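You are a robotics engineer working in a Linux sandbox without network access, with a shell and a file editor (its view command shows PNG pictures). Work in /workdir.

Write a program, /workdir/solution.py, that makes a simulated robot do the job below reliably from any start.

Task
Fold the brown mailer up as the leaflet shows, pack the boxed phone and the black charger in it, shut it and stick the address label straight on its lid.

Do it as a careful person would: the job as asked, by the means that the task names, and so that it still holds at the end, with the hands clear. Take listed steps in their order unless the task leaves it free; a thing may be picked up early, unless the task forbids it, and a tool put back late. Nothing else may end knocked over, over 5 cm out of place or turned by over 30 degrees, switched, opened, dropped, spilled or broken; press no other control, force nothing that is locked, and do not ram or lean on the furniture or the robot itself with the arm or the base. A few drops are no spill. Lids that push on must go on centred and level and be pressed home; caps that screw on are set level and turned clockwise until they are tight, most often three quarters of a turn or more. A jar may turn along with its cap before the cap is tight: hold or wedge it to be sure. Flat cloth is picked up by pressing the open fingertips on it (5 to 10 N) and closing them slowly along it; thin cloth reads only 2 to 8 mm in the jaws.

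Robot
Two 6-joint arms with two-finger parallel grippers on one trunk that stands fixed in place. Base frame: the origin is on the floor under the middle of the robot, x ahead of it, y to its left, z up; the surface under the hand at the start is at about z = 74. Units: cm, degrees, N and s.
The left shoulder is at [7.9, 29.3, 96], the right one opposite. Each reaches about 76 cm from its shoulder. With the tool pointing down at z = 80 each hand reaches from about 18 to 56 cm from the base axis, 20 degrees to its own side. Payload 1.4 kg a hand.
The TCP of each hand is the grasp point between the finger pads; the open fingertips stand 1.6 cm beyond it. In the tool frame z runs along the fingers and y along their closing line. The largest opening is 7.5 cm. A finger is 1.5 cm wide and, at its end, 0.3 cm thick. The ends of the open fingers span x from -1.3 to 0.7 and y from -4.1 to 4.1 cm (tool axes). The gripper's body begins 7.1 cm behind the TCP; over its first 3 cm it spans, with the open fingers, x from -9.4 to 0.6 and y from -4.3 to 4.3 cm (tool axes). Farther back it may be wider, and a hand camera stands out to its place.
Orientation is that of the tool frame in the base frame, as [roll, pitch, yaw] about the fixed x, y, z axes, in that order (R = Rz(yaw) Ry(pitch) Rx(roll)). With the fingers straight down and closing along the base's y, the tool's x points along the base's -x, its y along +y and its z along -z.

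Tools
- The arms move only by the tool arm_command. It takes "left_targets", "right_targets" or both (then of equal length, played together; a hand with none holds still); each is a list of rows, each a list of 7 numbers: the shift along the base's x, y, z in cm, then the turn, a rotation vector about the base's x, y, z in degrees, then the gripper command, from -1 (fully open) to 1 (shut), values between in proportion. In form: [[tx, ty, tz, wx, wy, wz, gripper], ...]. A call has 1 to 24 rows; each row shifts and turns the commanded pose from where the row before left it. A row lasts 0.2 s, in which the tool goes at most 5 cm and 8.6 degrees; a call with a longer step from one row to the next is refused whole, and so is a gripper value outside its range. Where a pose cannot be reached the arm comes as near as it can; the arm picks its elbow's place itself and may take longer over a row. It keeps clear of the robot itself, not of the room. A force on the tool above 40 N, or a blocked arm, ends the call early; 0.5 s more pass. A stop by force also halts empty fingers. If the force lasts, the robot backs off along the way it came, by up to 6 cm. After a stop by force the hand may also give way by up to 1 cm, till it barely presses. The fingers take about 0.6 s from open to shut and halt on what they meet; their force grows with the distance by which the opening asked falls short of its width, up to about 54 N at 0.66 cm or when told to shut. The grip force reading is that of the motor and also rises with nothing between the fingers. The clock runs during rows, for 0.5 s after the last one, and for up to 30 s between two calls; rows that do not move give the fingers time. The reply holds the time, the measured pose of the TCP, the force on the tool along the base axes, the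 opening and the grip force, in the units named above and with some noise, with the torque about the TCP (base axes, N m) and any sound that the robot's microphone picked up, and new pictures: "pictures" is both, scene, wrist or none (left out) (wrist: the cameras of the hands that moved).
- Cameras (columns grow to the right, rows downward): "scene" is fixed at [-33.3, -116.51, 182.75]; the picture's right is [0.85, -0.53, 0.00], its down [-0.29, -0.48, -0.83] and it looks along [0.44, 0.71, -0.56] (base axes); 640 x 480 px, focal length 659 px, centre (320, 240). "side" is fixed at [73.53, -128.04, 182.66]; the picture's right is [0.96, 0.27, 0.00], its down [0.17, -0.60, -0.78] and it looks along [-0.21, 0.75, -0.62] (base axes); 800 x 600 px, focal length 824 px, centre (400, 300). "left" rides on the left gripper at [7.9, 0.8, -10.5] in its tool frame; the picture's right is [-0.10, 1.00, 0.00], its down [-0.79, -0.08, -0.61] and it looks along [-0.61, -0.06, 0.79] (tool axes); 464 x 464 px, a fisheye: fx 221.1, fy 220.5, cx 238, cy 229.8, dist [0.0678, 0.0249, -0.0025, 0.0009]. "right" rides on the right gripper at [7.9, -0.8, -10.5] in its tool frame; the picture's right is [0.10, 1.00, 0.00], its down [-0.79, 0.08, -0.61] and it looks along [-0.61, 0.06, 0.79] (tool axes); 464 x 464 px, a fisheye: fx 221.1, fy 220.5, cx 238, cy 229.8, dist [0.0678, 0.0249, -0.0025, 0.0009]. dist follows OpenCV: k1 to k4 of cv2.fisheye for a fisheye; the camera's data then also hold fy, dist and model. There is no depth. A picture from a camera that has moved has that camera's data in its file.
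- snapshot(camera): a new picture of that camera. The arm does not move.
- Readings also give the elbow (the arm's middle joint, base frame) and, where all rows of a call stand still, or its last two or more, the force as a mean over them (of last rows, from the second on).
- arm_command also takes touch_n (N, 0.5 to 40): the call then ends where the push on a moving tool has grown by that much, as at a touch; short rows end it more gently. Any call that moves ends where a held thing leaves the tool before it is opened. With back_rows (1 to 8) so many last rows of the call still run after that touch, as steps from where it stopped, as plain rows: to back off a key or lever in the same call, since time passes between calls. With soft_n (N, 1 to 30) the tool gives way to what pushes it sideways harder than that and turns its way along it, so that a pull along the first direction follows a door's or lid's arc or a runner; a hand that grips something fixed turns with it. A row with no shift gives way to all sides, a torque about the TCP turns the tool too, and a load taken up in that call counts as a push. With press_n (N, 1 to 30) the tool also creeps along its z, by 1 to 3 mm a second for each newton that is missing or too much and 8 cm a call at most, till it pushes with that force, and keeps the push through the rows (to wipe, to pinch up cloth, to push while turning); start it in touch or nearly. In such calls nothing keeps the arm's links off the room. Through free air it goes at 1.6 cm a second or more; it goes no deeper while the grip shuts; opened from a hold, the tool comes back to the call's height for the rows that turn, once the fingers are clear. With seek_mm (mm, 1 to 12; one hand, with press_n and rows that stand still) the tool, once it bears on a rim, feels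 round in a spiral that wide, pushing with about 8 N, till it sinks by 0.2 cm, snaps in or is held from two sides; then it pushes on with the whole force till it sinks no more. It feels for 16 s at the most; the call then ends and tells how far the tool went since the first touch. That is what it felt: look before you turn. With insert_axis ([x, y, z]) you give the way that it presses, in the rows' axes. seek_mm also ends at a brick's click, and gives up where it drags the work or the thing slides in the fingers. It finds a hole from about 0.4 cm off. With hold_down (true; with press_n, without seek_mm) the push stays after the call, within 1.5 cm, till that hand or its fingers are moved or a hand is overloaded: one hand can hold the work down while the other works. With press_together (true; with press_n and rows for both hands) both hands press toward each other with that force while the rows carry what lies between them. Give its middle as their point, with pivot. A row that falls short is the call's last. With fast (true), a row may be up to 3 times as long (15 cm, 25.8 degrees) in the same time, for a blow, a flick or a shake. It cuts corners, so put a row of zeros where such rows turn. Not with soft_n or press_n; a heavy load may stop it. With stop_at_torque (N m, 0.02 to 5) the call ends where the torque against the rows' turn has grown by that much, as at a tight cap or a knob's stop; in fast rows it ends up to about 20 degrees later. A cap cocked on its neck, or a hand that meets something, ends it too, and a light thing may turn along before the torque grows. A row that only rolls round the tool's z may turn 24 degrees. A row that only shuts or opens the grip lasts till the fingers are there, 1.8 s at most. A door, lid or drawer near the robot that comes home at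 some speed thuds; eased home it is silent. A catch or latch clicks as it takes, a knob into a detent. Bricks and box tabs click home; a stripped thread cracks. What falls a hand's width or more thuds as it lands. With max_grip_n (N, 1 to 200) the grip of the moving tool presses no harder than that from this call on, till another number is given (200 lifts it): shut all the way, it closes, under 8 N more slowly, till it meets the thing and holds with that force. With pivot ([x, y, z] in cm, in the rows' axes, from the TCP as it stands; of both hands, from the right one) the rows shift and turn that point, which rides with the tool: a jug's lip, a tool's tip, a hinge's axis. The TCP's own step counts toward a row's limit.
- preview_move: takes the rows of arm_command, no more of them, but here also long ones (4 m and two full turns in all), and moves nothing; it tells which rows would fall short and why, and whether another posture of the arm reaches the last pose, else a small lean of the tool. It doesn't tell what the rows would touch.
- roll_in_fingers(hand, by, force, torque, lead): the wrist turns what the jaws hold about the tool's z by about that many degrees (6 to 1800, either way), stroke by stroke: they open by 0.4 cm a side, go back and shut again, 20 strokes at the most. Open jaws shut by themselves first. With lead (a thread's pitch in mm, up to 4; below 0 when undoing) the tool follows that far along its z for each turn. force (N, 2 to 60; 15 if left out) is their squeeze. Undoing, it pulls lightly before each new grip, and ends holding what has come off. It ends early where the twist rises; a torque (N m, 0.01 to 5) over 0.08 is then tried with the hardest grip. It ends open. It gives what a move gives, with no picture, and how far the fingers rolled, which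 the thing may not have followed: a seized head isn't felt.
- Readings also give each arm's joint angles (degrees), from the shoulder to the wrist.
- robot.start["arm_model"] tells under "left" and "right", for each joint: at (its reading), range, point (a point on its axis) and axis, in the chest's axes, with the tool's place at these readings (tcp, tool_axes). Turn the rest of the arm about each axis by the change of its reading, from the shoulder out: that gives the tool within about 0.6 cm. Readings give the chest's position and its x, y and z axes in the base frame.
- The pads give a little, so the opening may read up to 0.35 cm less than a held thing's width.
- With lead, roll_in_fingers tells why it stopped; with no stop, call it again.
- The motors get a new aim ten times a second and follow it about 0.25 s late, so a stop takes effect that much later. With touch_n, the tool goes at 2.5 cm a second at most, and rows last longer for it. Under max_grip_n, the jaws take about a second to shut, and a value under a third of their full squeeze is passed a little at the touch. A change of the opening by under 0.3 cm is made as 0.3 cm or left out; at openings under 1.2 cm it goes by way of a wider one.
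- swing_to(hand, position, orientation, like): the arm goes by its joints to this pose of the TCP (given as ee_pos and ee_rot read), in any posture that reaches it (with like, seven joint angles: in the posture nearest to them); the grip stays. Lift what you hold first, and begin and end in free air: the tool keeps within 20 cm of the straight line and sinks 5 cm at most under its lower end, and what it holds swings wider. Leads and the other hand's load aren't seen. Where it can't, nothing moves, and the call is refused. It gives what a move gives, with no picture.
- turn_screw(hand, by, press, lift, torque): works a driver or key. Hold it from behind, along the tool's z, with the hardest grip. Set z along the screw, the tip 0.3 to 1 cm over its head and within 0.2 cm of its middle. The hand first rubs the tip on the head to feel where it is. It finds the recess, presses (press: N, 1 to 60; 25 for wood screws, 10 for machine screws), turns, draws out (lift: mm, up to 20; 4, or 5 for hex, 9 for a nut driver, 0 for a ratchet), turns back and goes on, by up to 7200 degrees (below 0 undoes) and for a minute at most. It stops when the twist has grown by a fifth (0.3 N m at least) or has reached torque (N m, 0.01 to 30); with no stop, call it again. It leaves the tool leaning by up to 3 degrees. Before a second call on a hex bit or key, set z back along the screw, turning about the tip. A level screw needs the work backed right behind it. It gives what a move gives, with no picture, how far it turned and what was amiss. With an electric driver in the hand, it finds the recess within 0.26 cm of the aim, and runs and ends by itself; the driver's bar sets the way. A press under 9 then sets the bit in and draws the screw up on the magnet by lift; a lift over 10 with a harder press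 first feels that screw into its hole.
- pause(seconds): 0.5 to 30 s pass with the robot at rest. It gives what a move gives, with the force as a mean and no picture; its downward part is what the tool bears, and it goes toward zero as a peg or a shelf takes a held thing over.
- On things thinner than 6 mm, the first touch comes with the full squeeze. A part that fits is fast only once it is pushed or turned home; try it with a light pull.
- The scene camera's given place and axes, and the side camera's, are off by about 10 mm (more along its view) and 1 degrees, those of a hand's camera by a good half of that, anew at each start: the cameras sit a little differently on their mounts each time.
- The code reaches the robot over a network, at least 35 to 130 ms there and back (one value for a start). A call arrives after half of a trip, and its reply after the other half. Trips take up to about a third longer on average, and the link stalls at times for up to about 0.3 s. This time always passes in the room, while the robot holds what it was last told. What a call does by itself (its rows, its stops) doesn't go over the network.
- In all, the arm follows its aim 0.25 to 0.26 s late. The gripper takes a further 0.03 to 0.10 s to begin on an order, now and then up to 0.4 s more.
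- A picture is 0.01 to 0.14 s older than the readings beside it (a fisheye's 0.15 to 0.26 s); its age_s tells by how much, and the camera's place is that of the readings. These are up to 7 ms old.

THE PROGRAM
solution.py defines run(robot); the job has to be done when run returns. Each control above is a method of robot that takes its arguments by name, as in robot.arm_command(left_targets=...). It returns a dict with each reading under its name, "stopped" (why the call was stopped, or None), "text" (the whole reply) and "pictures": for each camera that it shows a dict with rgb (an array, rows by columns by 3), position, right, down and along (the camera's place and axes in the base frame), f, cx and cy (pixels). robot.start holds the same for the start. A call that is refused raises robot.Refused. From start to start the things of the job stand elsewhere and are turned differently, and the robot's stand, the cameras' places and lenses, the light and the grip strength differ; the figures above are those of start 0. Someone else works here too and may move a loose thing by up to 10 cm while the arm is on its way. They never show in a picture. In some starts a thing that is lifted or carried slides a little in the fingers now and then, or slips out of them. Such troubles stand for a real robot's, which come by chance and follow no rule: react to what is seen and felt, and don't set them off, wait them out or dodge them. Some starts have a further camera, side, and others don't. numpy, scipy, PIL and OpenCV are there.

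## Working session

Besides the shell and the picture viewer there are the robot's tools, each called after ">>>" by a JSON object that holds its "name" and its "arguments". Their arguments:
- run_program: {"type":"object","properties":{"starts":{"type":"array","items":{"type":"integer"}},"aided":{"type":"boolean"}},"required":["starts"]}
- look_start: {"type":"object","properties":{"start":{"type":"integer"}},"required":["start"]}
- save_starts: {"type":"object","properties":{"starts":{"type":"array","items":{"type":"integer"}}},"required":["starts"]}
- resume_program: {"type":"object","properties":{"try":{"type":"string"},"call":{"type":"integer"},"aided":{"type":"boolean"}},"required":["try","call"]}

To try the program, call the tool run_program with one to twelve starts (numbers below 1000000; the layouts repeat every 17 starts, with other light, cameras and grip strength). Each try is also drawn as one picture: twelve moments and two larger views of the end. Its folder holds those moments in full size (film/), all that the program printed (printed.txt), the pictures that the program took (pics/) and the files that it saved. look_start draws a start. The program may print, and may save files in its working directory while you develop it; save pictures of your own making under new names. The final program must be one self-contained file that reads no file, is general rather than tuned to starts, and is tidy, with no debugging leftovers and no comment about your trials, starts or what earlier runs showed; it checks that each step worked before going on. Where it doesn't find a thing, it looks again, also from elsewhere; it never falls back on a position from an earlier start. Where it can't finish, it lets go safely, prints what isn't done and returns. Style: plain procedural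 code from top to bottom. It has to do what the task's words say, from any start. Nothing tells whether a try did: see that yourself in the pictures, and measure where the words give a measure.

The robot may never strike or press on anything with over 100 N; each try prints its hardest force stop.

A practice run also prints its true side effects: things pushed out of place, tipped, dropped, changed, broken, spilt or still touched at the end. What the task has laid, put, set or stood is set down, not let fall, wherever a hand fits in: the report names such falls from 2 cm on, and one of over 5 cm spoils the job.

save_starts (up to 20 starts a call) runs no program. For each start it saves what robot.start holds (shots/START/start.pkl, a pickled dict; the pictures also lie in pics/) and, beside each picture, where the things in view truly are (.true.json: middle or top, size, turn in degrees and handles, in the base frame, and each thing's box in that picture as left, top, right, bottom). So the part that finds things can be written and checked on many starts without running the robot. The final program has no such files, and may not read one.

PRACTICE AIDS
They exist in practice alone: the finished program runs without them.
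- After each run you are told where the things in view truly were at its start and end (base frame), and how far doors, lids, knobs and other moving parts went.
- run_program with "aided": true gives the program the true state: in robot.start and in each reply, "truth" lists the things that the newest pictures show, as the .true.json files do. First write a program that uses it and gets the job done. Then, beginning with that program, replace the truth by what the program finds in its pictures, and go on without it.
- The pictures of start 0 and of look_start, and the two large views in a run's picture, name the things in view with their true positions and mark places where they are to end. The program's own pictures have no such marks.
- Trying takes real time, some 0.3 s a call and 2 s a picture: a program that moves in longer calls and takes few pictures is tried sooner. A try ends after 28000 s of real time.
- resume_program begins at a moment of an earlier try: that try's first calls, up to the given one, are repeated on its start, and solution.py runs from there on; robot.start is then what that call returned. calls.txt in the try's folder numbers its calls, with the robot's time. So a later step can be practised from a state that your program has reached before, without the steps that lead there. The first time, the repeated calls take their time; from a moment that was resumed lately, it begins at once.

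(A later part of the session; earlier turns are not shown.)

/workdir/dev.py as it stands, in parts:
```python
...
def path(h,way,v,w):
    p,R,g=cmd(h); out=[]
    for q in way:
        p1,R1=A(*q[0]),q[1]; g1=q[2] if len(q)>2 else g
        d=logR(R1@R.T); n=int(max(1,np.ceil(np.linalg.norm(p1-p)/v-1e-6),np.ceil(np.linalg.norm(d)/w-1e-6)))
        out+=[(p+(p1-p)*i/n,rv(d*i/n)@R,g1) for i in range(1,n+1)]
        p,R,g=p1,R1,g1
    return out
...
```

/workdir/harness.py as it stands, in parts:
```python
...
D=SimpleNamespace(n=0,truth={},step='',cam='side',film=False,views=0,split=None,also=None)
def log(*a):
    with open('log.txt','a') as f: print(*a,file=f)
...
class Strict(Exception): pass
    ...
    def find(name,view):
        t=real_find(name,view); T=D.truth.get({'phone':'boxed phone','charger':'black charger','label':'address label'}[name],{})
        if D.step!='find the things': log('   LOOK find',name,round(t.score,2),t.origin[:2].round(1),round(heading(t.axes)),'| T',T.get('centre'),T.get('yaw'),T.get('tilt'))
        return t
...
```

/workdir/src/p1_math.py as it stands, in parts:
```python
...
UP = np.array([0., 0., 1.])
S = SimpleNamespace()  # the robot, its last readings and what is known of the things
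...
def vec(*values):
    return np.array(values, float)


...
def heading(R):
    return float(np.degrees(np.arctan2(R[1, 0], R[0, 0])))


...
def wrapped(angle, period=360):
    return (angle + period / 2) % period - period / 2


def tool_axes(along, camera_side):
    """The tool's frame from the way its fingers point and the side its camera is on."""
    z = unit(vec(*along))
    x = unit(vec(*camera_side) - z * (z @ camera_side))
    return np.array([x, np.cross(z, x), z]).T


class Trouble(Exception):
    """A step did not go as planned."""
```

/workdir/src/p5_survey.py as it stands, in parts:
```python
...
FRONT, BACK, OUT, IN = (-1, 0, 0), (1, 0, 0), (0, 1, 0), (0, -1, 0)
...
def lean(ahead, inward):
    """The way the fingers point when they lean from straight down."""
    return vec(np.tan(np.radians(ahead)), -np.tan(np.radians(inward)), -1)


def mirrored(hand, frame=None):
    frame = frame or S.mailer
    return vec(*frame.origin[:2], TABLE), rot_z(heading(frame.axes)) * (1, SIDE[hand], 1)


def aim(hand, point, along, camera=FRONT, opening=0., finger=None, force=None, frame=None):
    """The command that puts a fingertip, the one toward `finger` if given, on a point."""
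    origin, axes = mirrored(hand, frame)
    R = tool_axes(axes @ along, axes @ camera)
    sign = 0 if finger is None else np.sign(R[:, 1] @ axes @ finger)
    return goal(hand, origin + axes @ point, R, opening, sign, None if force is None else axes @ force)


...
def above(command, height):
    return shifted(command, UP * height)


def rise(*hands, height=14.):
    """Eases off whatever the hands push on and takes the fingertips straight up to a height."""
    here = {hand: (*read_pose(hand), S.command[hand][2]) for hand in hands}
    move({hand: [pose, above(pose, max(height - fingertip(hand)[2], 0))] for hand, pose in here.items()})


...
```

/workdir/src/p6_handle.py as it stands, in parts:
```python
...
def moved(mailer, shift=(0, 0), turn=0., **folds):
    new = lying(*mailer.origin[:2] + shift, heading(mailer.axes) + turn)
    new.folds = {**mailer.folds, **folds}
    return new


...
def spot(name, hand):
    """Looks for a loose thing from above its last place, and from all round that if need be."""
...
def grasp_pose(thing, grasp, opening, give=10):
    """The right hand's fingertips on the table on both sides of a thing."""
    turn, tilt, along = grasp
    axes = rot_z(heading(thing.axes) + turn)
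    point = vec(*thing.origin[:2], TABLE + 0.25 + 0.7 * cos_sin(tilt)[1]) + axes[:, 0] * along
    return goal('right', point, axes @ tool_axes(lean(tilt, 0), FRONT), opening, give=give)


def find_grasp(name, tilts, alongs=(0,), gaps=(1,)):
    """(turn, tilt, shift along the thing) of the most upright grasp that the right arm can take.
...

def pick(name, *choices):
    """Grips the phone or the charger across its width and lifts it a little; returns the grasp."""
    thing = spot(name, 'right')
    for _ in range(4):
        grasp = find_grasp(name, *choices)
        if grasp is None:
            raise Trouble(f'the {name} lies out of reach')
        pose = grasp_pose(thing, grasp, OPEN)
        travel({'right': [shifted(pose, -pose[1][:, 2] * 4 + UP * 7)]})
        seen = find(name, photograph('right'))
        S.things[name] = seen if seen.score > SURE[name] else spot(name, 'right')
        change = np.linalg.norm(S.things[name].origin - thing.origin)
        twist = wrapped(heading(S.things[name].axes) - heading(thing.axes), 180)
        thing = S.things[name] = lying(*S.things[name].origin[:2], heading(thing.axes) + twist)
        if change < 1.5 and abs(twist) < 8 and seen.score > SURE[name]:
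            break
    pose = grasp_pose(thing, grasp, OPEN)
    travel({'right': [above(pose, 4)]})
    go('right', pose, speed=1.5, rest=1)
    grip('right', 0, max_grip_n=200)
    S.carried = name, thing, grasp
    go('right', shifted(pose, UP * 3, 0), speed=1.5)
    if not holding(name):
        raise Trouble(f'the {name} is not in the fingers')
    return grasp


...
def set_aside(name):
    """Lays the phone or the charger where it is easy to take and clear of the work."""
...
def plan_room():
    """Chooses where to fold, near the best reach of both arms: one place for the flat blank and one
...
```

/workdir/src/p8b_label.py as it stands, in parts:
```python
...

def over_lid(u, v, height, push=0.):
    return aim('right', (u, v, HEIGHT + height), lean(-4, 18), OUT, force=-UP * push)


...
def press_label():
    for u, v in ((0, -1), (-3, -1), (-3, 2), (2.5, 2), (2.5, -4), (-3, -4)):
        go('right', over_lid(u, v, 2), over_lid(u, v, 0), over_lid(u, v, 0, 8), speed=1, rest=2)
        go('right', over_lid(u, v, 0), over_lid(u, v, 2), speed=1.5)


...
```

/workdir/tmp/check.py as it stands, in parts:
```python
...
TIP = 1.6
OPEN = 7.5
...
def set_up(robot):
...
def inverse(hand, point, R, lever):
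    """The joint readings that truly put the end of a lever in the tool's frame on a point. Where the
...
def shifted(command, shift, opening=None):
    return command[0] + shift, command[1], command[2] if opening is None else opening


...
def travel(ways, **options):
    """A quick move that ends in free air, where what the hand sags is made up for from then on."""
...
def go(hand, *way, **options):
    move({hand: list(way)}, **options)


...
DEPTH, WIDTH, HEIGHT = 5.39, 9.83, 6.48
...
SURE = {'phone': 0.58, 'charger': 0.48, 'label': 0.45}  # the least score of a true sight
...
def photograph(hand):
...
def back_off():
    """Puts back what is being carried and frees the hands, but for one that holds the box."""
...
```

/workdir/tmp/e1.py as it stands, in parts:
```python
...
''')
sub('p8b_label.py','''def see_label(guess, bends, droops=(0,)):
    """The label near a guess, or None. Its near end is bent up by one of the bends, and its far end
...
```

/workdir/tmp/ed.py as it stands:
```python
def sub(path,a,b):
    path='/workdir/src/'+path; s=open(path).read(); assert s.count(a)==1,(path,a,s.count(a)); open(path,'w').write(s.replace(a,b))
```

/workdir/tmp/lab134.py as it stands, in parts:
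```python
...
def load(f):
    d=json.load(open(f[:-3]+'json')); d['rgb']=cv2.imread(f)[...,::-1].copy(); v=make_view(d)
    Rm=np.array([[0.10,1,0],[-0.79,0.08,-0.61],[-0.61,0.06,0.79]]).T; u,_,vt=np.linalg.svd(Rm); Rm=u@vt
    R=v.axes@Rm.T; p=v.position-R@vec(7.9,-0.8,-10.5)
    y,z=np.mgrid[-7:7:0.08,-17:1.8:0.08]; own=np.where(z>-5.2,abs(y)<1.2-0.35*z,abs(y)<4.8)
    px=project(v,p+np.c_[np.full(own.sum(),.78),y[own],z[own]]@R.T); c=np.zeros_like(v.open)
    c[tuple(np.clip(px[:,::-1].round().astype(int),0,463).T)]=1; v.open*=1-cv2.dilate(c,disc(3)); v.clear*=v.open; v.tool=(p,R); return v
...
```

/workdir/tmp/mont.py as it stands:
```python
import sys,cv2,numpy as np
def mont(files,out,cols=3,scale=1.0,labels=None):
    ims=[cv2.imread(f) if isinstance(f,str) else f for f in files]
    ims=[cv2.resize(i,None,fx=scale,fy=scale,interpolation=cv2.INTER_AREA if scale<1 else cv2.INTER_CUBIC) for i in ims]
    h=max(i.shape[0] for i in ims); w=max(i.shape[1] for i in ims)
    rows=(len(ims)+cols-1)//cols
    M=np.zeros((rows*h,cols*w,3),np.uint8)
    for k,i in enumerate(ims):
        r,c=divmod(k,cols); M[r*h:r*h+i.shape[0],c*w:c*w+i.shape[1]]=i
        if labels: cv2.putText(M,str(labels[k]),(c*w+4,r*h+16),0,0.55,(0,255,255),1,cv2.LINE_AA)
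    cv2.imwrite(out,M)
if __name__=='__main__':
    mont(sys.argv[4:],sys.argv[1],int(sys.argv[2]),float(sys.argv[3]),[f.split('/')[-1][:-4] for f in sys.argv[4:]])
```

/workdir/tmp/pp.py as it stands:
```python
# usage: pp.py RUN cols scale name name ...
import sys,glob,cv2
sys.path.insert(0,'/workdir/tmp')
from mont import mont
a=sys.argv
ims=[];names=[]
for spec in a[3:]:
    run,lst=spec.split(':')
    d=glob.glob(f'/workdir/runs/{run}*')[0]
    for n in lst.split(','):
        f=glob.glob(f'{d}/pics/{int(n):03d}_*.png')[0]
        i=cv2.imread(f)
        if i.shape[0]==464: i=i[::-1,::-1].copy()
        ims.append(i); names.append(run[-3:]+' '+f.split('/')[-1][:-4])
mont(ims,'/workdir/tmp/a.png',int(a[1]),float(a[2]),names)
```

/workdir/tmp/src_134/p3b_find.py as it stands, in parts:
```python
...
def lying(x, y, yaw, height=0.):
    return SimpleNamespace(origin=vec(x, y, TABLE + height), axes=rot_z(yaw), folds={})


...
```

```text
truly, at the end (base frame, cm): brown mailer middle [44.1, 3.7, 74.1], turned -128.0 degrees; boxed phone middle [44.8, 3.5, 75.1], turned -127.0 degrees; brown mailer inside top [44.5, 3.4, 74.3], turned -128.0 degrees; black charger middle [44.5, 3.9, 77.0], turned 51.0 degrees; address label middle [43.6, 2.7, 80.6], turned -126.0 degrees; brown mailer left front ear middle [47.5, 13.1, 77.3], turned to 89.8 degrees (shut 90.0, open 0.0); brown mailer left wall top middle [50.0, 11.2, 80.7], turned to 81.4 degrees (shut 90.0, open 0.0); brown mailer right wall top middle [38.3, -3.9, 80.7], turned to 82.1 degrees (shut 90.0, open 0.0); brown mailer left outer wall middle [50.2, 11.5, 77.4], turned to 89.6 degrees (shut 90.0, open 0.0); brown mailer left lid wing middle [49.5, 10.4, 78.0], turned to 91.6 degrees (shut 90.0, open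 0.0); brown mailer left inner wall middle [49.7, 10.9, 77.6], turned to 97.9 degrees (shut 90.0, open 0.0); brown mailer front wall middle [39.8, 7.0, 77.4], turned to 89.2 degrees (shut 90.0, open 0.0); brown mailer right back ear middle [40.7, -5.7, 77.2], turned to 89.6 degrees (shut 90.0, open 0.0); brown mailer tuck flap middle [40.1, 6.8, 77.3], turned to 88.3 degrees (shut 90.0, open 0.0); brown mailer right outer wall middle [38.1, -4.1, 77.4], turned to 89.6 degrees (shut 90.0, open 0.0); brown mailer right inner wall middle [38.6, -3.6, 77.5], turned to 97.2 degrees (shut 90.0, open 0.0)
truly, parts that move: brown mailer left front ear turns from 90 (shut) to 0 (open) degrees: -0 at the start, -76.4 to 172.1 on the way, 89.8 at the end; brown mailer front wall turns from 90 (shut) to 0 (open) degrees: 0 at the start, 0 to 160.7 on the way, 89.2 at the end; brown mailer left outer wall turns from 90 (shut) to 0 (open) degrees: -0 at the start, -0.1 to 90.4 on the way, 89.6 at the end; brown mailer left wall top turns from 90 (shut) to 0 (open) degrees: 0 at the start, 0 to 98.5 on the way, 81.4 at the end; brown mailer left inner wall turns from 90 (shut) to 0 (open) degrees: 0 at the start, 0 to 109.9 on the way, 97.9 at the end; brown mailer right front ear turns from 90 (shut) to 0 (open) degrees: -0 at the start, -76.4 to 172.1 on the way, 89.7 at the end; brown mailer left back ear turns from 90 (shut) to 0 (open) degrees: 0 at the start, 0 to 172 on the way, 89.5 at the end; brown mailer back wall turns from 90 (shut) to 0 (open) degrees: -0 at the start, -0 to 91.2 on the way, 91.2 at the end
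Trouble trying to press the label on straight: stopped in row 11 (right hand): the force on the tool passed its limit at 40 N (the readings are from after the stop); the commanded pose is now the measured one
The mailer is packed, shut and labelled.

start 216: the program ran to its end; ended at 848 s after 494 calls; force stops 0; side effects: none; picture: runs/145_start216/film.png
truly, at the start (base frame, cm): brown mailer middle [25.9, 6.7, 74.1], turned -105.0 degrees; boxed phone middle [37.2, -20.5, 74.8], turned 160.0 degrees; brown mailer inside top [26.3, 6.6, 74.3], turned -105.0 degrees; black charger middle [22.2, -23.7, 75.0], turned 88.0 degrees; address label middle [40.1, 47.1, 81.5], turned -98.0 degrees; brown mailer right back ear middle [31.1, -7.0, 74.1], turned to 0.0 degrees (shut 90.0, open 0.0); brown mailer left back ear middle [37.2, 16.0, 74.1], turned to 0.0 degrees (shut 90.0, open 0.0); brown mailer left outer wall middle [29.3, 19.4, 74.1], turned to -0.0 degrees (shut 90.0, open 0.0); brown mailer right lid wing middle [39.6, -8.4, 74.1], turned to 0.0 degrees (shut 90.0, open 0.0); brown mailer left wall top middle [30.2, 22.8, 74.1], turned to 0.0 degrees (shut 90.0, open 0.0); brown mailer right outer wall middle [22.6, -6.0, 74.1], turned to -0.0 degrees (shut 90.0, open 0.0); brown mailer left inner wall middle [31.1, 26.2, 74.1], turned to 0.0 degrees (shut 90.0, open 0.0); brown mailer left lid wing middle [45.3, 13.0, 74.1], turned to 0.0 degrees (shut 90.0, open 0.0); brown mailer right wall top middle [21.6, -9.4, 74.1], turned to 0.0 degrees (shut 90.0, open 0.0); brown mailer right inner wall middle [20.7, -12.8, 74.1], turned to 0.0 degrees (shut 90.0, open 0.0); brown mailer back wall middle [34.3, 4.5, 74.1],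 turned to -0.0 degrees (shut 90.0, open 0.0)
truly, at the end (base frame, cm): brown mailer middle [44.5, 2.7, 74.1], turned -128.0 degrees; boxed phone middle [45.3, 2.5, 75.1], turned -129.0 degrees; black charger middle [44.9, 3.0, 77.0], turned 50.0 degrees; address label middle [43.9, 1.8, 80.6], turned -128.0 degrees; label feeder middle [43.7, 46.5, 77.7], turned -98.0 degrees; brown mailer left front ear middle [48.1, 12.0, 77.3], turned to 89.5 degrees (shut 90.0, open 0.0); brown mailer left wall top middle [50.5, 10.1, 80.7], turned to 80.7 degrees (shut 90.0, open 0.0); key mat middle [36.9, -54.5, 78.7], turned -90.0 degrees; front cover middle [39.8, -54.5, 78.2], turned -90.0 degrees; inner frame middle [39.7, -54.5, 78.1], turned -90.0 degrees; brown mailer right wall top middle [38.6, -4.8, 80.7], turned to 82.0 degrees (shut 90.0, open 0.0); phone body middle [39.8, -54.5, 77.4], turned -90.0 degrees; new display middle [42.8, -54.5, 77.9], turned -90.0 degrees; brown mailer right back ear middle [40.9, -6.6, 77.2], turned to 89.5 degrees (shut 90.0, open 0.0); brown mailer left outer wall middle [50.7, 10.4, 77.4], turned to 89.6 degrees (shut 90.0, open 0.0); brown mailer left lid wing middle [50.0, 9.4, 78.0], turned to 91.9 degrees (shut 90.0, open 0.0)
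truly, parts that move: brown mailer right back ear turns from 90 (shut) to 0 (open) degrees: 0 at the start, -0.1 to 172 on the way, 89.5 at the end; brown mailer left back ear turns from 90 (shut) to 0 (open) degrees: 0 at the start, 0 to 172 on the way, 89.5 at the end; brown mailer left outer wall turns from 90 (shut) to 0 (open) degrees: -0 at the start, -0.2 to 90.4 on the way, 89.6 at the end; brown mailer right lid wing turns from 90 (shut) to 0 (open) degrees: 0 at the start, 0 to 172 on the way, 92.6 at the end; brown mailer left wall top turns from 90 (shut) to 0 (open) degrees: 0 at the start, 0 to 99 on the way, 80.7 at the end; brown mailer right outer wall turns from 90 (shut) to 0 (open) degrees: -0 at the start, -0.7 to 90.4 on the way, 89.6 at the end; brown mailer left inner wall turns from 90 (shut) to 0 (open) degrees: 0 at the start, 0 to 110.3 on the way, 98.6 at the end; brown mailer left lid wing turns from 90 (shut) to 0 (open) degrees: 0 at the start, 0 to 172 on the way, 91.9 at the end
The mailer is packed, shut and labelled.

start 218: the program ran to its end; ended at 829 s after 505 calls; force stops 0; side effects: none; picture: runs/145_start218/film.png
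truly, at the start (base frame, cm): brown mailer middle [43.2, 16.4, 74.1], turned -66.0 degrees; boxed phone middle [59.5, -8.5, 74.8], turned -133.0 degrees; brown mailer inside top [43.6, 16.6, 74.3], turned -66.0 degrees; black charger middle [43.8, -17.0, 75.0], turned -5.0 degrees; address label middle [36.5, 49.3, 81.5], turned -97.0 degrees; brown mailer left front ear middle [30.6, 23.7, 74.1], turned to -0.0 degrees (shut 90.0, open 0.0); brown mailer left outer wall middle [37.8, 28.3, 74.1], turned to -0.0 degrees (shut 90.0, open 0.0); brown mailer right front ear middle [40.3, 2.1, 74.1], turned to -0.0 degrees (shut 90.0, open 0.0); brown mailer left wall top middle [36.4, 31.6, 74.1], turned to 0.0 degrees (shut 90.0, open 0.0); brown mailer front wall middle [35.4, 12.9, 74.1], turned to 0.0 degrees (shut 90.0, open 0.0); brown mailer left inner wall middle [34.9, 34.8, 74.1], turned to 0.0 degrees (shut 90.0, open 0.0); brown mailer left back ear middle [46.1, 30.7, 74.1], turned to 0.0 degrees (shut 90.0, open 0.0); brown mailer right outer wall middle [48.6, 4.5, 74.1], turned to -0.0 degrees (shut 90.0, open 0.0); brown mailer back wall middle [51.1, 20.0, 74.1], turned to -0.0 degrees (shut 90.0, open 0.0); brown mailer right wall top middle [50.1, 1.2, 74.1], turned to 0.0 degrees (shut 90.0, open 0.0); brown mailer right inner wall middle [51.5, -2.0, 74.1], turned to 0.0 degrees (shut 90.0, open 0.0)
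truly, at the end (base frame, cm): brown mailer middle [44.4, 2.7, 74.1], turned -129.0 degrees; boxed phone middle [45.1, 2.6, 75.1], turned -129.0 degrees; brown mailer inside top [44.7, 2.5, 74.3], turned -129.0 degrees; black charger middle [44.7, 3.0, 77.0], turned 50.0 degrees; address label middle [43.7, 1.7, 80.6], turned -131.0 degrees; label feeder middle [40.2, 48.8, 77.7], turned -97.0 degrees; key mat middle [46.9, -49.5, 78.7], turned -90.0 degrees; inner frame middle [49.8, -49.5, 78.1], turned -90.0 degrees; brown mailer left front ear middle [48.0, 12.0, 77.3], turned to 89.5 degrees (shut 90.0, open 0.0); brown mailer left wall top middle [50.4, 10.1, 80.7], turned to 81.2 degrees (shut 90.0, open 0.0); front cover middle [49.8, -49.5, 78.2], turned -90.0 degrees; phone body middle [49.8, -49.5, 77.4], turned -90.0 degrees; brown mailer right wall top middle [38.4, -4.7, 80.7], turned to 81.8 degrees (shut 90.0, open 0.0); brown mailer right back ear middle [40.7, -6.5, 77.2], turned to 89.5 degrees (shut 90.0, open 0.0); brown mailer front wall middle [40.2, 6.1, 77.4], turned to 89.4 degrees (shut 90.0, open 0.0); new display middle [52.8, -49.5, 77.9], turned -90.0 degrees
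truly, parts that move: brown mailer left front ear turns from 90 (shut) to 0 (open) degrees: -0 at the start, -75.9 to 172.1 on the way, 89.5 at the end; brown mailer left outer wall turns from 90 (shut) to 0 (open) degrees: -0 at the start, -0.2 to 90.4 on the way, 89.6 at the end; brown mailer right front ear turns from 90 (shut) to 0 (open) degrees: -0 at the start, -75.9 to 172.1 on the way, 89.5 at the end; brown mailer left wall top turns from 90 (shut) to 0 (open) degrees: 0 at the start, -0.1 to 98.6 on the way, 81.2 at the end; brown mailer front wall turns from 90 (shut) to 0 (open) degrees: 0 at the start, 0 to 160.6 on the way, 89.4 at the end; brown mailer left inner wall turns from 90 (shut) to 0 (open) degrees: 0 at the start, 0 to 109.6 on the way, 98.1 at the end; brown mailer left back ear turns from 90 (shut) to 0 (open) degrees: 0 at the start, 0 to 172 on the way, 89.5 at the end; brown mailer right outer wall turns from 90 (shut) to 0 (open) degrees: -0 at the start, -0.8 to 90.4 on the way, 89.6 at the end
The mailer is packed, shut and labelled.

start 219: the program ran to its end; ended at 863 s after 510 calls; force stops 0; side effects: none; picture: runs/145_start219/film.png
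truly, at the start (base frame, cm): brown mailer middle [33.0, 4.4, 74.1], turned -82.0 degrees; boxed phone middle [38.9, -33.0, 74.8], turned 105.0 degrees; brown mailer inside top [33.4, 4.5, 74.3], turned -82.0 degrees; black charger middle [48.0, -11.4, 75.0], turned 57.0 degrees; address label middle [44.2, 27.1, 81.5], turned -80.0 degrees; brown mailer left outer wall middle [31.2, 17.4, 74.1], turned to -0.0 degrees (shut 90.0, open 0.0); brown mailer left wall top middle [30.7, 21.0, 74.1], turned to 0.0 degrees (shut 90.0, open 0.0); brown mailer left front ear middle [22.9, 15.1, 74.1], turned to -0.0 degrees (shut 90.0, open 0.0); brown mailer left inner wall middle [30.2, 24.5, 74.1], turned to 0.0 degrees (shut 90.0, open 0.0); brown mailer right front ear middle [26.2, -8.5, 74.1], turned to -0.0 degrees (shut 90.0, open 0.0); brown mailer left back ear middle [39.8, 17.4, 74.1], turned to 0.0 degrees (shut 90.0, open 0.0); brown mailer front wall middle [24.4, 3.3, 74.1], turned to 0.0 degrees (shut 90.0, open 0.0); brown mailer right outer wall middle [34.8, -8.5, 74.1], turned to -0.0 degrees (shut 90.0, open 0.0); brown mailer right wall top middle [35.3, -12.1, 74.1], turned to 0.0 degrees (shut 90.0, open 0.0); brown mailer back wall middle [41.6, 5.6, 74.1], turned to -0.0 degrees (shut 90.0, open 0.0); brown mailer right inner wall middle [35.7, -15.6, 74.1], turned to 0.0 degrees (shut 90.0, open 0.0)
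truly, at the end (base frame, cm): brown mailer middle [43.4, -2.2, 74.1], turned -130.0 degrees; boxed phone middle [44.2, -2.1, 75.1], turned 51.0 degrees; brown mailer inside top [43.7, -2.4, 74.3], turned -130.0 degrees; black charger middle [44.3, -1.7, 77.0], turned 49.0 degrees; address label middle [43.0, -2.9, 80.6], turned -128.0 degrees; label feeder middle [47.9, 27.7, 77.7], turned -80.0 degrees; brown mailer right wall top middle [37.3, -9.5, 80.7], turned to 80.7 degrees (shut 90.0, open 0.0); brown mailer right back ear middle [39.6, -11.4, 77.2], turned to 89.5 degrees (shut 90.0, open 0.0); brown mailer right outer wall middle [37.1, -9.7, 77.4], turned to 89.6 degrees (shut 90.0, open 0.0); brown mailer right inner wall middle [37.6, -9.2, 77.6], turned to 98.6 degrees (shut 90.0, open 0.0); brown mailer right lid wing middle [38.0, -8.9, 78.0], turned to 92.6 degrees (shut 90.0, open 0.0); brown mailer right front ear middle [35.0, -7.5, 77.3], turned to 89.5 degrees (shut 90.0, open 0.0); brown mailer left front ear middle [47.2, 7.1, 77.3], turned to 89.5 degrees (shut 90.0, open 0.0); brown mailer left wall top middle [49.5, 5.1, 80.7], turned to 80.3 degrees (shut 90.0, open 0.0); brown mailer lid middle [43.4, -2.2, 80.4], turned to 91.5 degrees (shut 90.0, open 0.0); brown mailer back wall middle [47.5, -5.6, 77.4], turned to 91.1 degrees (shut 90.0, open 0.0)
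truly, parts that move: brown mailer left outer wall turns from 90 (shut) to 0 (open) degrees: -0 at the start, -0.9 to 90.4 on the way, 89.7 at the end; brown mailer left wall top turns from 90 (shut) to 0 (open) degrees: 0 at the start, 0 to 98.3 on the way, 80.3 at the end; brown mailer left front ear turns from 90 (shut) to 0 (open) degrees: -0 at the start, -75.7 to 172.1 on the way, 89.5 at the end; brown mailer left inner wall turns from 90 (shut) to 0 (open) degrees: 0 at the start, 0 to 109.8 on the way, 99 at the end; brown mailer right front ear turns from 90 (shut) to 0 (open) degrees: -0 at the start, -75.7 to 172.1 on the way, 89.5 at the end; brown mailer left back ear turns from 90 (shut) to 0 (open) degrees: 0 at the start, 0 to 172 on the way, 89.5 at the end; brown mailer front wall turns from 90 (shut) to 0 (open) degrees: 0 at the start, 0 to 160.5 on the way, 89.3 at the end; brown mailer right outer wall turns from 90 (shut) to 0 (open) degrees: -0 at the start, -0.3 to 90.4 on the way, 89.6 at the end
The mailer is packed, shut and labelled.
```

```bash
cd /workdir; sed -n 48,80p runs/145_start207/calls.txt | awk '{printf "%s:%s:%s ", $1,$2,substr($4,1,1)}'; echo; ls runs/145_start207/pics | grep png | tail -42 | tr '\n' ' '; ls runs/145_start207 runs/145_start207/film; echo; tail -32 runs/145_start215/calls.txt | awk '{printf "%s:%s:%s ", $1,$2,substr($4,1,1)}'; ls runs/145_start215/pics | grep png | tail -14 | tr '\n' ' '
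```

```text
48:60.7:s 49:65.0:a 50:73.1:a 51:73.2:s 52:77.2:a 53:77.3:s 54:79.3:a 55:80.8:a 56:82.6:a 57:83.7:a 58:84.6:a 59:85.8:a 60:86.9:a 61:90.0:a 62:90.1:s 63:92.3:a 64:92.4:s 65:95.0:a 66:95.1:s 67:97.5:a 68:97.7:s 69:99.9:a 70:100.1:s 71:102.2:a 72:102.4:s 73:104.6:a 74:104.8:s 75:107.4:a 76:107.5:s 77:109.9:a 78:110.1:s 79:112.1:a 80:112.3:s 
047_right.png 050_right.png 052_right.png 055_right.png 057_right.png 062_right.png 064_right.png 076_right.png 078_right.png 081_right.png 083_right.png 085_right.png 088_right.png 090_right.png 093_right.png 095_right.png 097_right.png 101_right.png 103_right.png 106_right.png 108_right.png 110_right.png 113_right.png 115_right.png 117_right.png 120_right.png 122_right.png 125_right.png 128_right.png 130_right.png 132_right.png 134_right.png 137_right.png 139_right.png 141_right.png 144_right.png 146_right.png 149_right.png 151_right.png 154_right.png 156_right.png 158_right.png runs/145_start207:
calls.txt
film
film.png
pics
printed.txt
solution.py

runs/145_start207/film:
00_0s.png
01_11s.png
02_29s.png
03_45s.png
04_58s.png
05_79s.png
06_90s.png
07_107s.png
08_120s.png
09_135s.png
10_160s.png
11_179s.png

442:755.2:a 443:755.3:s 444:757.1:a 445:762.5:a 446:764.5:a 447:766.2:a 448:768.4:a 449:770.0:a 450:772.0:a 451:774.8:a 452:774.9:s 453:775.1:s 454:779.3:a 455:780.9:a 456:784.3:a 457:785.9:a 458:789.0:a 459:790.6:a 460:794.2:a 461:795.9:a 462:798.6:a 463:799.4:a 464:800.6:a 465:801.9:a 466:802.0:s 467:802.1:s 468:803.3:a 469:805.9:a 470:806.0:s 471:806.2:s 472:807.8:a 473:809.6:a 470_right.png 473_left.png 475_left.png 486_right.png 488_right.png 490_right.png 492_right.png 494_right.png 504_right.png 505_right.png 518_right.png 519_right.png 523_left.png 524_right.png 
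```

View /workdir/runs/145_start207/film.png

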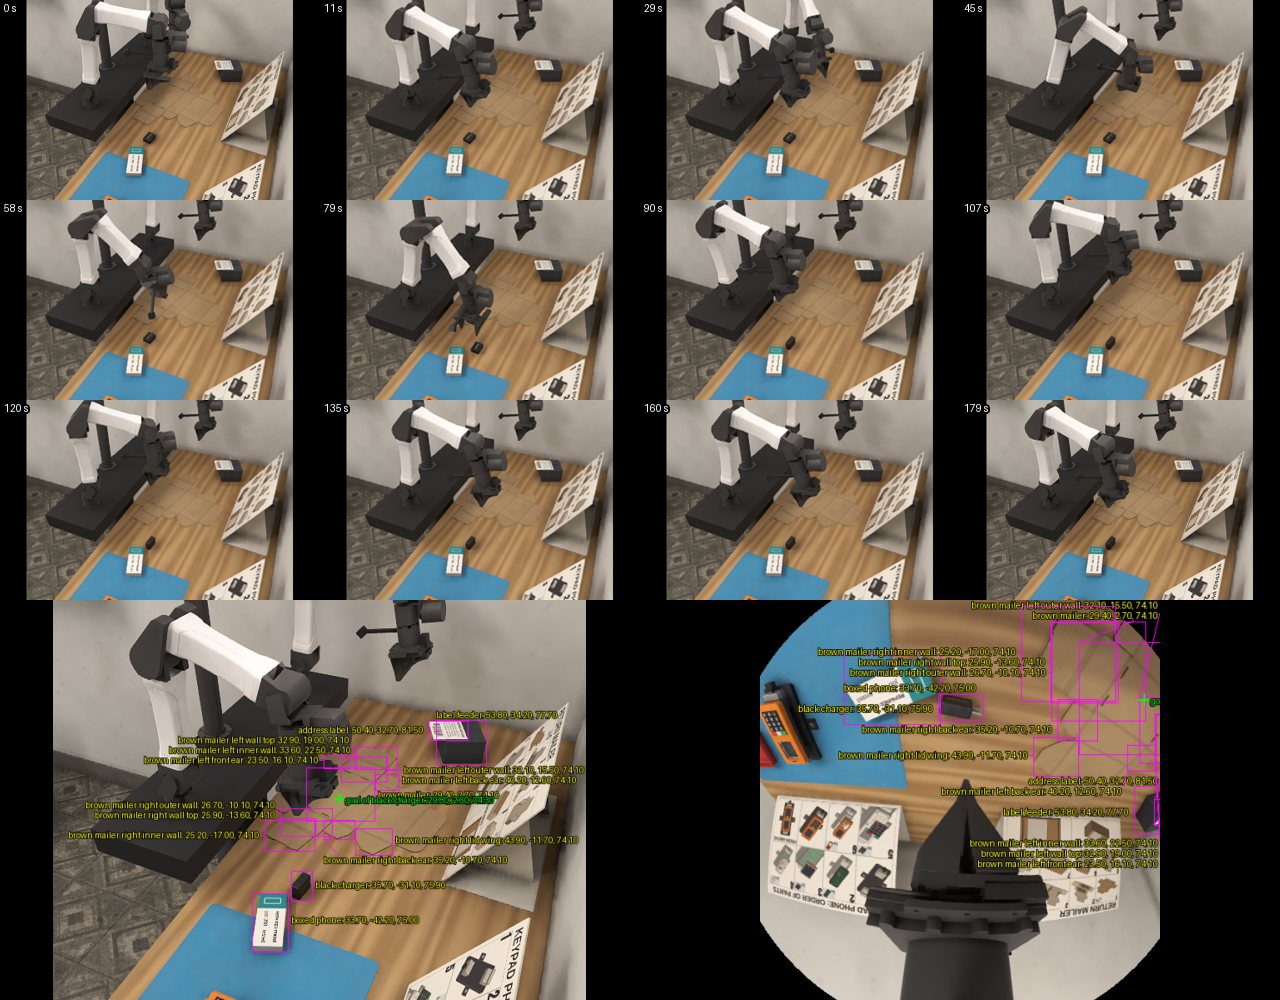

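```bash
cd /workdir; python tmp/pp.py 4 0.85 145_start207:057,062,064,076 ; python - <<'E'
import cv2,numpy as np
a=cv2.imread('tmp/a.png'); ims=[cv2.imread(f'runs/145_start207/film/{n}.png') for n in('04_58s','05_79s','06_90s')]
print(ims[0].shape)
h,w=ims[0].shape[:2]; row=np.hstack([i[int(h*.35):int(h*.95),int(w*.2):int(w*.65)] for i in ims]); row=cv2.resize(row,None,fx=a.shape[1]/row.shape[1],fy=a.shape[1]/row.shape[1])
cv2.imwrite('tmp/a.png',np.vstack([a,row[:,:a.shape[1]]]))
E
```

```text
(400, 640, 3)
```

View /workdir/tmp/a.png

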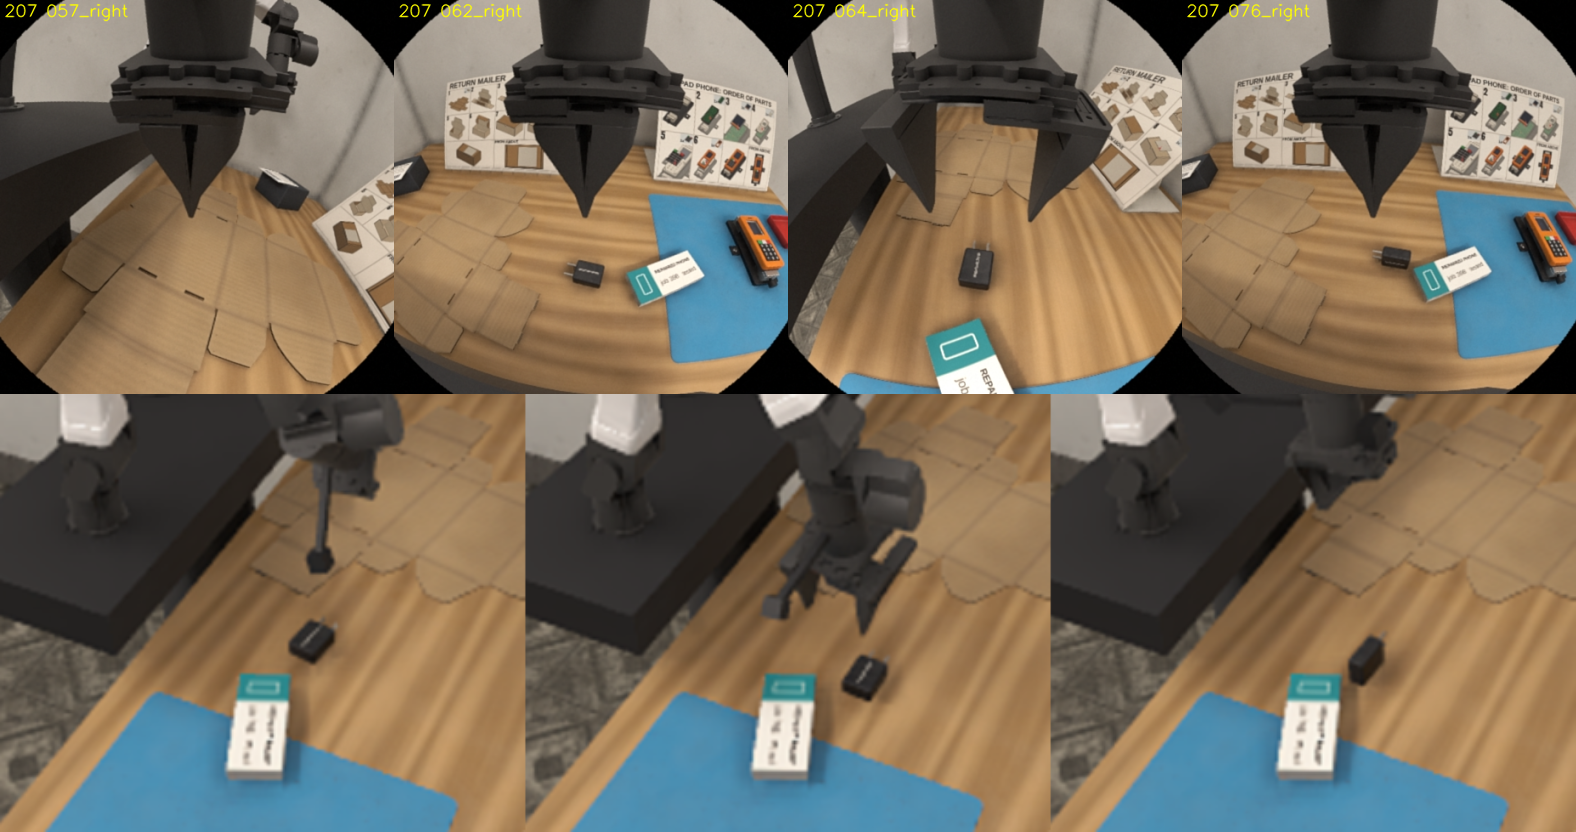

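```bash
cd /workdir; cat > tmp/reach2.py <<'E'
import sys,pickle; sys.path[:0]=['/workdir/src','/workdir']
from p9_main import *
np.set_printoptions(precision=0,suppress=True)
class R: start=pickle.load(open('shots/0/start.pkl','rb'))
set_up(R)
for m in ((44.1,3.7,-38),(45.3,3.6,-37),(44.4,3.1,-51),(42.8,3.7,-24),(43.4,-6,-40)):
  S.mailer=lying(*m)
  for ln in ((-4,18),(4,24),(8,28)):
    out=[]
    for u,v in ((1.8,-1),(0, -1), (-3, -1), (-3, 2), (2.5, 2), (2.5, -4), (-3, -4)):
        o,a=mirrored('right'); Rm=tool_axes(a@lean(*ln),a@OUT); q,miss,l=inverse('right',o+a@(u,v,HEIGHT),Rm,vec(0,0,TIP))
        lo,hi=S.arm['right'].limits; out.append(f"{q[2]:.0f}/{min(min(q-lo),min(hi-q)):.0f}/{l:.0f}")
    print(m,ln,out,q)
E
python tmp/reach2.py; grep -h "pick:1[34][0-9]" runs/13[5-9]_start*/log.txt | grep "w7" | head -20 | cut -c1-100; sed -n 1,50p src/p8_pack.py; grep -n "def fit_outline" -A32 src/p3b_find.py
```

```text
(44.1, 3.7, -38) (-4, 18) ['56/37/0', '59/38/0', '62/40/0', '76/47/0', '70/43/0', '30/24/0', '43/31/0'] [44. 64. 43. 56. 84. -7.]
(44.1, 3.7, -38) (4, 24) ['74/53/0', '76/54/0', '77/55/0', '89/60/0', '85/58/0', '59/47/0', '64/49/0'] [46. 54. 64. 38. 91. -7.]
(44.1, 3.7, -38) (8, 28) ['83/63/0', '84/63/0', '85/63/0', '95/68/0', '93/67/0', '70/57/0', '73/58/0'] [48. 50. 73. 29. 95. -8.]
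(45.3, 3.6, -37) (-4, 18) ['50/34/0', '54/36/0', '58/38/0', '72/45/0', '65/41/0', '14/11/1', '35/27/0'] [43. 68. 35. 60. 83. -8.]
(45.3, 3.6, -37) (4, 24) ['70/52/0', '72/53/0', '74/54/0', '86/59/0', '82/57/0', '54/44/0', '60/47/0'] [45. 56. 60. 40. 91. -9.]
(45.3, 3.6, -37) (8, 28) ['79/61/0', '81/62/0', '82/62/0', '93/67/0', '90/66/0', '66/55/0', '70/57/0'] [47. 51. 70. 30. 94. -9.]
(44.4, 3.1, -51) (-4, 18) ['62/41/0', '62/41/0', '62/41/0', '76/48/0', '76/47/0', '42/31/0', '42/32/0'] [42. 65. 42. 55. 87.  5.]
(44.4, 3.1, -51) (4, 24) ['75/54/0', '75/53/0', '74/52/0', '85/58/0', '87/59/0', '61/47/0', '59/46/0'] [45. 56. 59. 41. 96.  4.]
(44.4, 3.1, -51) (8, 28) ['82/61/0', '82/61/0', '80/59/0', '91/64/0', '93/66/0', '70/56/0', '67/54/0'] [ 47.  53.  67.  33. 101.   3.]
(42.8, 3.7, -24) (-4, 18) ['56/35/0', '61/37/0', '68/41/0', '79/46/0', '68/40/0', '32/23/0', '52/34/0'] [ 45.  59.  52.  53.  80. -19.]
(42.8, 3.7, -24) (4, 24) ['77/54/0', '80/55/0', '84/58/0', '94/62/0', '86/57/0', '63/47/0', '73/53/0'] [ 47.  49.  73.  34.  86. -19.]
(42.8, 3.7, -24) (8, 28) ['86/64/0', '88/65/0', '92/67/0', '101/71/0', '94/67/0', '74/58/0', '82/62/0'] [ 48.  45.  82.  25.  89. -19.]
(43.4, -6, -40) (-4, 18) ['84/48/0', '86/50/0', '90/52/0', '99/55/0', '92/51/0', '71/43/0', '79/47/0'] [ 36.  45.  79.  40.  82. -13.]
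(43.4, -6, -40) (4, 24) ['97/63/0', '99/64/0', '101/65/0', '110/64/0', '105/66/0', '87/59/0', '92/61/0'] [ 38.  38.  92.  26.  89. -12.]
(43.4, -6, -40) (8, 28) ['104/70/0', '106/68/0', '108/66/0', '116/58/0', '112/62/0', '95/68/0', '99/70/0'] [ 40.  35.  99.  17.  92. -13.]
#56 set_aside:184>pick:138 R[-17.6 14.6  4.4] w7.50 g0 F[ 0 -1 1]    
#57 set_aside:184>pick:139 R[-17.8 14.5  0.5] w7.50 g0 F[0 0 1]    
#298 pack:17>pick:138 R[ 8.2 32.1 4.8] w7.47 g0 F[1 1 0]    
#299 pack:17>pick:139 R[ 8.1 32.3 0.7] w7.47 g0 F[0 1 0]    
#318 pack:17>pick:138 R[15.7 24.6 4.9] w7.47 g0 F[1 0 1]    
#319 pack:17>pick:139 R[15.6 24.5 0.9] w7.47 g0 F[0 0 1]    
#285 pack:17>pick:138 R[11.3 33.  4.8] w7.49 g0 F[ 0 -1 1]    
#286 pack:17>pick:139 R[11.1 32.9 0.7] w7.49 g0 F[ 0 -1 1]    
#305 pack:17>pick:138 R[-3.3 34.7 4.6] w7.46 g0 F[1 1 1]    
#306 pack:17>pick:139 R[-3.5 34.7 0.5] w7.46 g0 F[0 0 2]    
#56 set_aside:184>pick:138 R[35.5 11.5 5. ] w7.47 g0 F[-3 0 0]    
#57 set_aside:184>pick:139 R[35.9 11.5 0.9] w7.47 g0 F[-3 -1 2]    
#311 pack:17>pick:138 R[ 2.5 36.4 4.5] w7.47 g0 F[-1 -1 1]    
#312 pack:17>pick:139 R[ 2.6 36.2 0.4] w7.47 g0 F[-1 0 0]    
#331 pack:17>pick:138 R[14.2 27.4 4.9] w7.50 g0 F[0 1 1]    
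#332 pack:17>pick:139 R[14. 27.3 0.6] w7.50 g0 F[-1 0 1]    
#56 set_aside:184>pick:138 R[10.6 30.2 4.8] w7.46 g0 F[0 0 1]    
#57 set_aside:184>pick:139 R[10.5 30.3 0.5] w7.46 g0 F[0 0 1]    
#298 pack:17>pick:138 R[-2. 43.2 4.7] w7.46 g0 F[0 0 2]    
#299 pack:17>pick:139 R[-1.8 43.4 0.6] w7.46 g0 F[1 0 3]    
from p7_fold import *


# ---------------------------------------------------------------- packing

def pack(name):
    """Carries the thing low and wide round the lid's wing and lays it in the box, the charger on the phone.
    The hand leans away from the upright lid."""
    def pose(u, v, height, opening=0., ahead=10.):
        return aim('right', (u, v, height + 0.93), lean(ahead, tilt), OUT, opening)

    width = SIZE[name][1]
    floor = CARD + width * 0.08 + (SIZE['phone'][2] if name == 'charger' else 0)
    park('left')
    if not find_grasp(name, PACKING_TILTS):
        set_aside(name)
    grasp = pick(name, PACKING_TILTS)
    tilt, outward = grasp[1], -S.mailer.axes[:, 1] * max(26 - fingertip('right')[1], 0)
    carry(shifted(grasp_pose(S.things[name], grasp, 0), outward), pose(-1, 26, 0, ahead=0))
    S.things[name] = lying(*true_pose('right')[0][:2], 90)
    if holding(name):
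        go('right', pose(-1.5, 21, 10), pose(-0.5, 0, 10), rest=1)
    if not holding(name):
        raise Trouble(f'the {name} slipped from the fingers')
    go('right', pose(0.3, 0, 6.5), pose(0.9, 0, floor + 0.8), pose(0.9, 0, floor), speed=1.2, rest=2)
    S.carried = None
    grip('right', width + 0.6)
    go('right', pose(0.2, 0, 7, width + 0.6), pose(-1.5, 0, 11, width + 0.6), speed=2)


def packed(name):
    """Looks inside the box for a patch of the phone's white or of the charger's black."""
    def patch_inside(view):
        light, brown, _ = view.tones.transpose(2, 0, 1)
        black = ramp(light, -0.35, -0.55) * ramp(brown, -0.2, -0.35) * ramp(brown, -1.4, -1.2)
        shade = patches(view)[1] if name == 'phone' else black
        return cv2.blur(sample(shade * view.open, project(view, inside)), (12, 12))[6:-6, 6:-6].max()

    look()
    u, v = np.mgrid[-5:5:0.25, -8.5:8.5:0.25]
    inside = S.mailer.origin + np.dstack([u, v, np.full_like(u, 2.5)]) @ S.mailer.axes.T
    return max(map(patch_inside, S.views)) > 0.55


# ---------------------------------------------------------------- shutting the lid

def lid_tilt():
    return fold('back') + fold('lid') - 90


59:def fit_outline(view, patch, corners, thing, slack, widths=(6, 3, 2, 1.5)):
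60-    """Lays the outline of a convex thing on that of a patch, which may be a little too fat or thin."""
61-    origin, axes, total = thing.origin, thing.axes, np.zeros(7)
62-    for width in widths:
63-        points = origin + corners @ axes.T
64-        hull = points[cv2.convexHull(project(view, points).astype(np.float32), returnPoints=False).ravel()]
65-        edges = np.roll(hull, -1, 0) - hull
66-        points = (hull[:, None] + edges[:, None] * np.linspace(0.15, 0.85, 6)[:, None]).reshape(-1, 3)
67-        normals, offsets, strength, weight = edge_marks(
68-            view, points, np.repeat(edges / 14, 6, 0), int(2.2 * width + 2.5), patch)
69-        J, offsets = np.c_[pose_jacobian(view, points, normals, origin), np.ones(len(points))], offsets - total[6]
70-        step, _ = pull_to_edges(J, offsets, strength, np.diag(np.r_[slack, 1] ** -2.), -total, [width] * 5)
71-        origin, axes, total = origin + step[:3], rot(step[3:6]) @ axes, total + step
72-    return SimpleNamespace(origin=origin, axes=axes, seen=weight.mean(),
73-                           match=weight @ support(offsets, strength, 1.5) / (weight.sum() + 1e-9))
74-
75-
76-def find(name, view):
77-    """The phone, the charger or the label on its feeder, with a score that is near 1 for a good sight.
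78-    The label's x axis points away from the robot, to the end that sticks on the feeder."""
79-    size, (foreign, white, black) = SIZE[name], patches(view)
80-
81-    def stencils(cells):
82-        outside = (abs(cells) - size[:2] / 2).max(-1) - size[2] / 2
83-        inside, around = outside < -size[2] / 2, (outside > 0.7) & (outside < 2.7)
84-        return inside / inside.sum(), around / around.sum()
85-
86-    unshaded = ramp(view.tones[..., 1], -0.15, -0.3)
87-    images, outlines, turns = {
88-        'phone': ((white, -foreign), (foreign,), (0,)),
89-        'charger': ((black, -unshaded * (0.45 + black)), (foreign, foreign * unshaded), range(0, 180, 30)),
90-        'label': ((white, np.minimum(black, 0.7) - 2 * white - 0.3), (white,), (0,))}[name]
91-    foot = FEEDER_TOP if name == 'label' else 0
```

```bash
cd /workdir/tmp; python - <<'E'
from ed import sub
sub('p6_handle.py', '''def pick(name, *choices):
    """Grips the phone or the charger across its width and lifts it a little; returns the grasp."""
    thing = spot(name, 'right')
    for _ in range(4):
        grasp = find_grasp(name, *choices)
        if grasp is None:
            raise Trouble(f'the {name} lies out of reach')
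        pose = grasp_pose(thing, grasp, OPEN)
        travel({'right': [shifted(pose, -pose[1][:, 2] * 4 + UP * 7)]})
        seen = find(name, photograph('right'))
        S.things[name] = seen if seen.score > SURE[name] else spot(name, 'right')
        change = np.linalg.norm(S.things[name].origin - thing.origin)
        twist = wrapped(heading(S.things[name].axes) - heading(thing.axes), 180)
        thing = S.things[name] = lying(*S.things[name].origin[:2], heading(thing.axes) + twist)
        if change < 1.5 and abs(twist) < 8 and seen.score > SURE[name]:
            break
    pose = grasp_pose(thing, grasp, OPEN)
    travel({'right': [above(pose, 4)]})
    go('right', pose, speed=1.5, rest=1)
''', '''def seen_in_place(name):
    """Looks from where the right hand is, notes where the thing lies now and tells whether it lay there before."""
    old, seen = S.things[name], find(name, photograph('right'))
    sure = seen.score > SURE[name]
    if not sure:
        rise('right')
        seen = spot(name, 'right')
    twist = wrapped(heading(seen.axes) - heading(old.axes), 180)
    S.things[name] = lying(*seen.origin[:2], heading(old.axes) + twist)
    return sure and np.linalg.norm(seen.origin - old.origin) < 1.5 and abs(twist) < 8


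def pick(name, *choices):
    """Grips the phone or the charger across its width and lifts it a little; returns the grasp.
    The hand keeps the thing in view on its way down and starts over if that has moved."""
    spot(name, 'right')
    for _ in range(4):
        grasp = find_grasp(name, *choices)
        if grasp is None:
            raise Trouble(f'the {name} lies out of reach')
        pose = grasp_pose(S.things[name], grasp, OPEN)
        travel({'right': [shifted(pose, -pose[1][:, 2] * 4 + UP * 7)]})
        if seen_in_place(name):
            travel({'right': [above(grasp_pose(S.things[name], grasp, OPEN), 4)]})
            if seen_in_place(name):
                break
    thing, pose = S.things[name], grasp_pose(S.things[name], grasp, OPEN)
    travel({'right': [above(pose, 4)]})
    go('right', pose, speed=1.5, rest=1)
''')
sub('p8b_label.py','''def over_lid(u, v, height, push=0.):
    return aim('right', (u, v, HEIGHT + height), lean(-4, 18), OUT, force=-UP * push)
''','''def over_lid(u, v, height, push=0., leaning=(-4, 18)):
    return aim('right', (u, v, HEIGHT + height), lean(*leaning), OUT, force=-UP * push)
''')
sub('p8b_label.py','''    for u, v in ((0, -1), (-3, -1), (-3, 2), (2.5, 2), (2.5, -4), (-3, -4)):
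        go('right', over_lid(u, v, 2), over_lid(u, v, 0), over_lid(u, v, 0, 8), speed=1, rest=2)
        go('right', over_lid(u, v, 0), over_lid(u, v, 2), speed=1.5)
''','''    """The hand leans well over, so that the arm is not at full stretch at the label's far side."""
    for u, v in ((0, -1), (-3, -1), (-3, 2), (2.5, 2), (2.5, -4), (-3, -4)):
        at = partial(over_lid, u, v, leaning=(4, 24))
        go('right', at(2), at(0), at(0, 8), speed=1, rest=2)
        go('right', at(0), at(2), speed=1.5)
''')
E
cd /workdir; cat > solution.py <<'E'
import sys,os; sys.path.insert(0,'/workdir')
import harness
from harness import *
def picks():
    D.step='picks'; plan_room()
    for name in ('charger','phone'):
        for k in range(2):
            log('SET',name)
            try: set_aside(name)
            except Trouble as e: log('TROUBLE',e); back_off(); continue
            break
def run(robot):
    harness.run(robot,until=0,extra=picks,keep=True)
E
```

```text
(no output)
```

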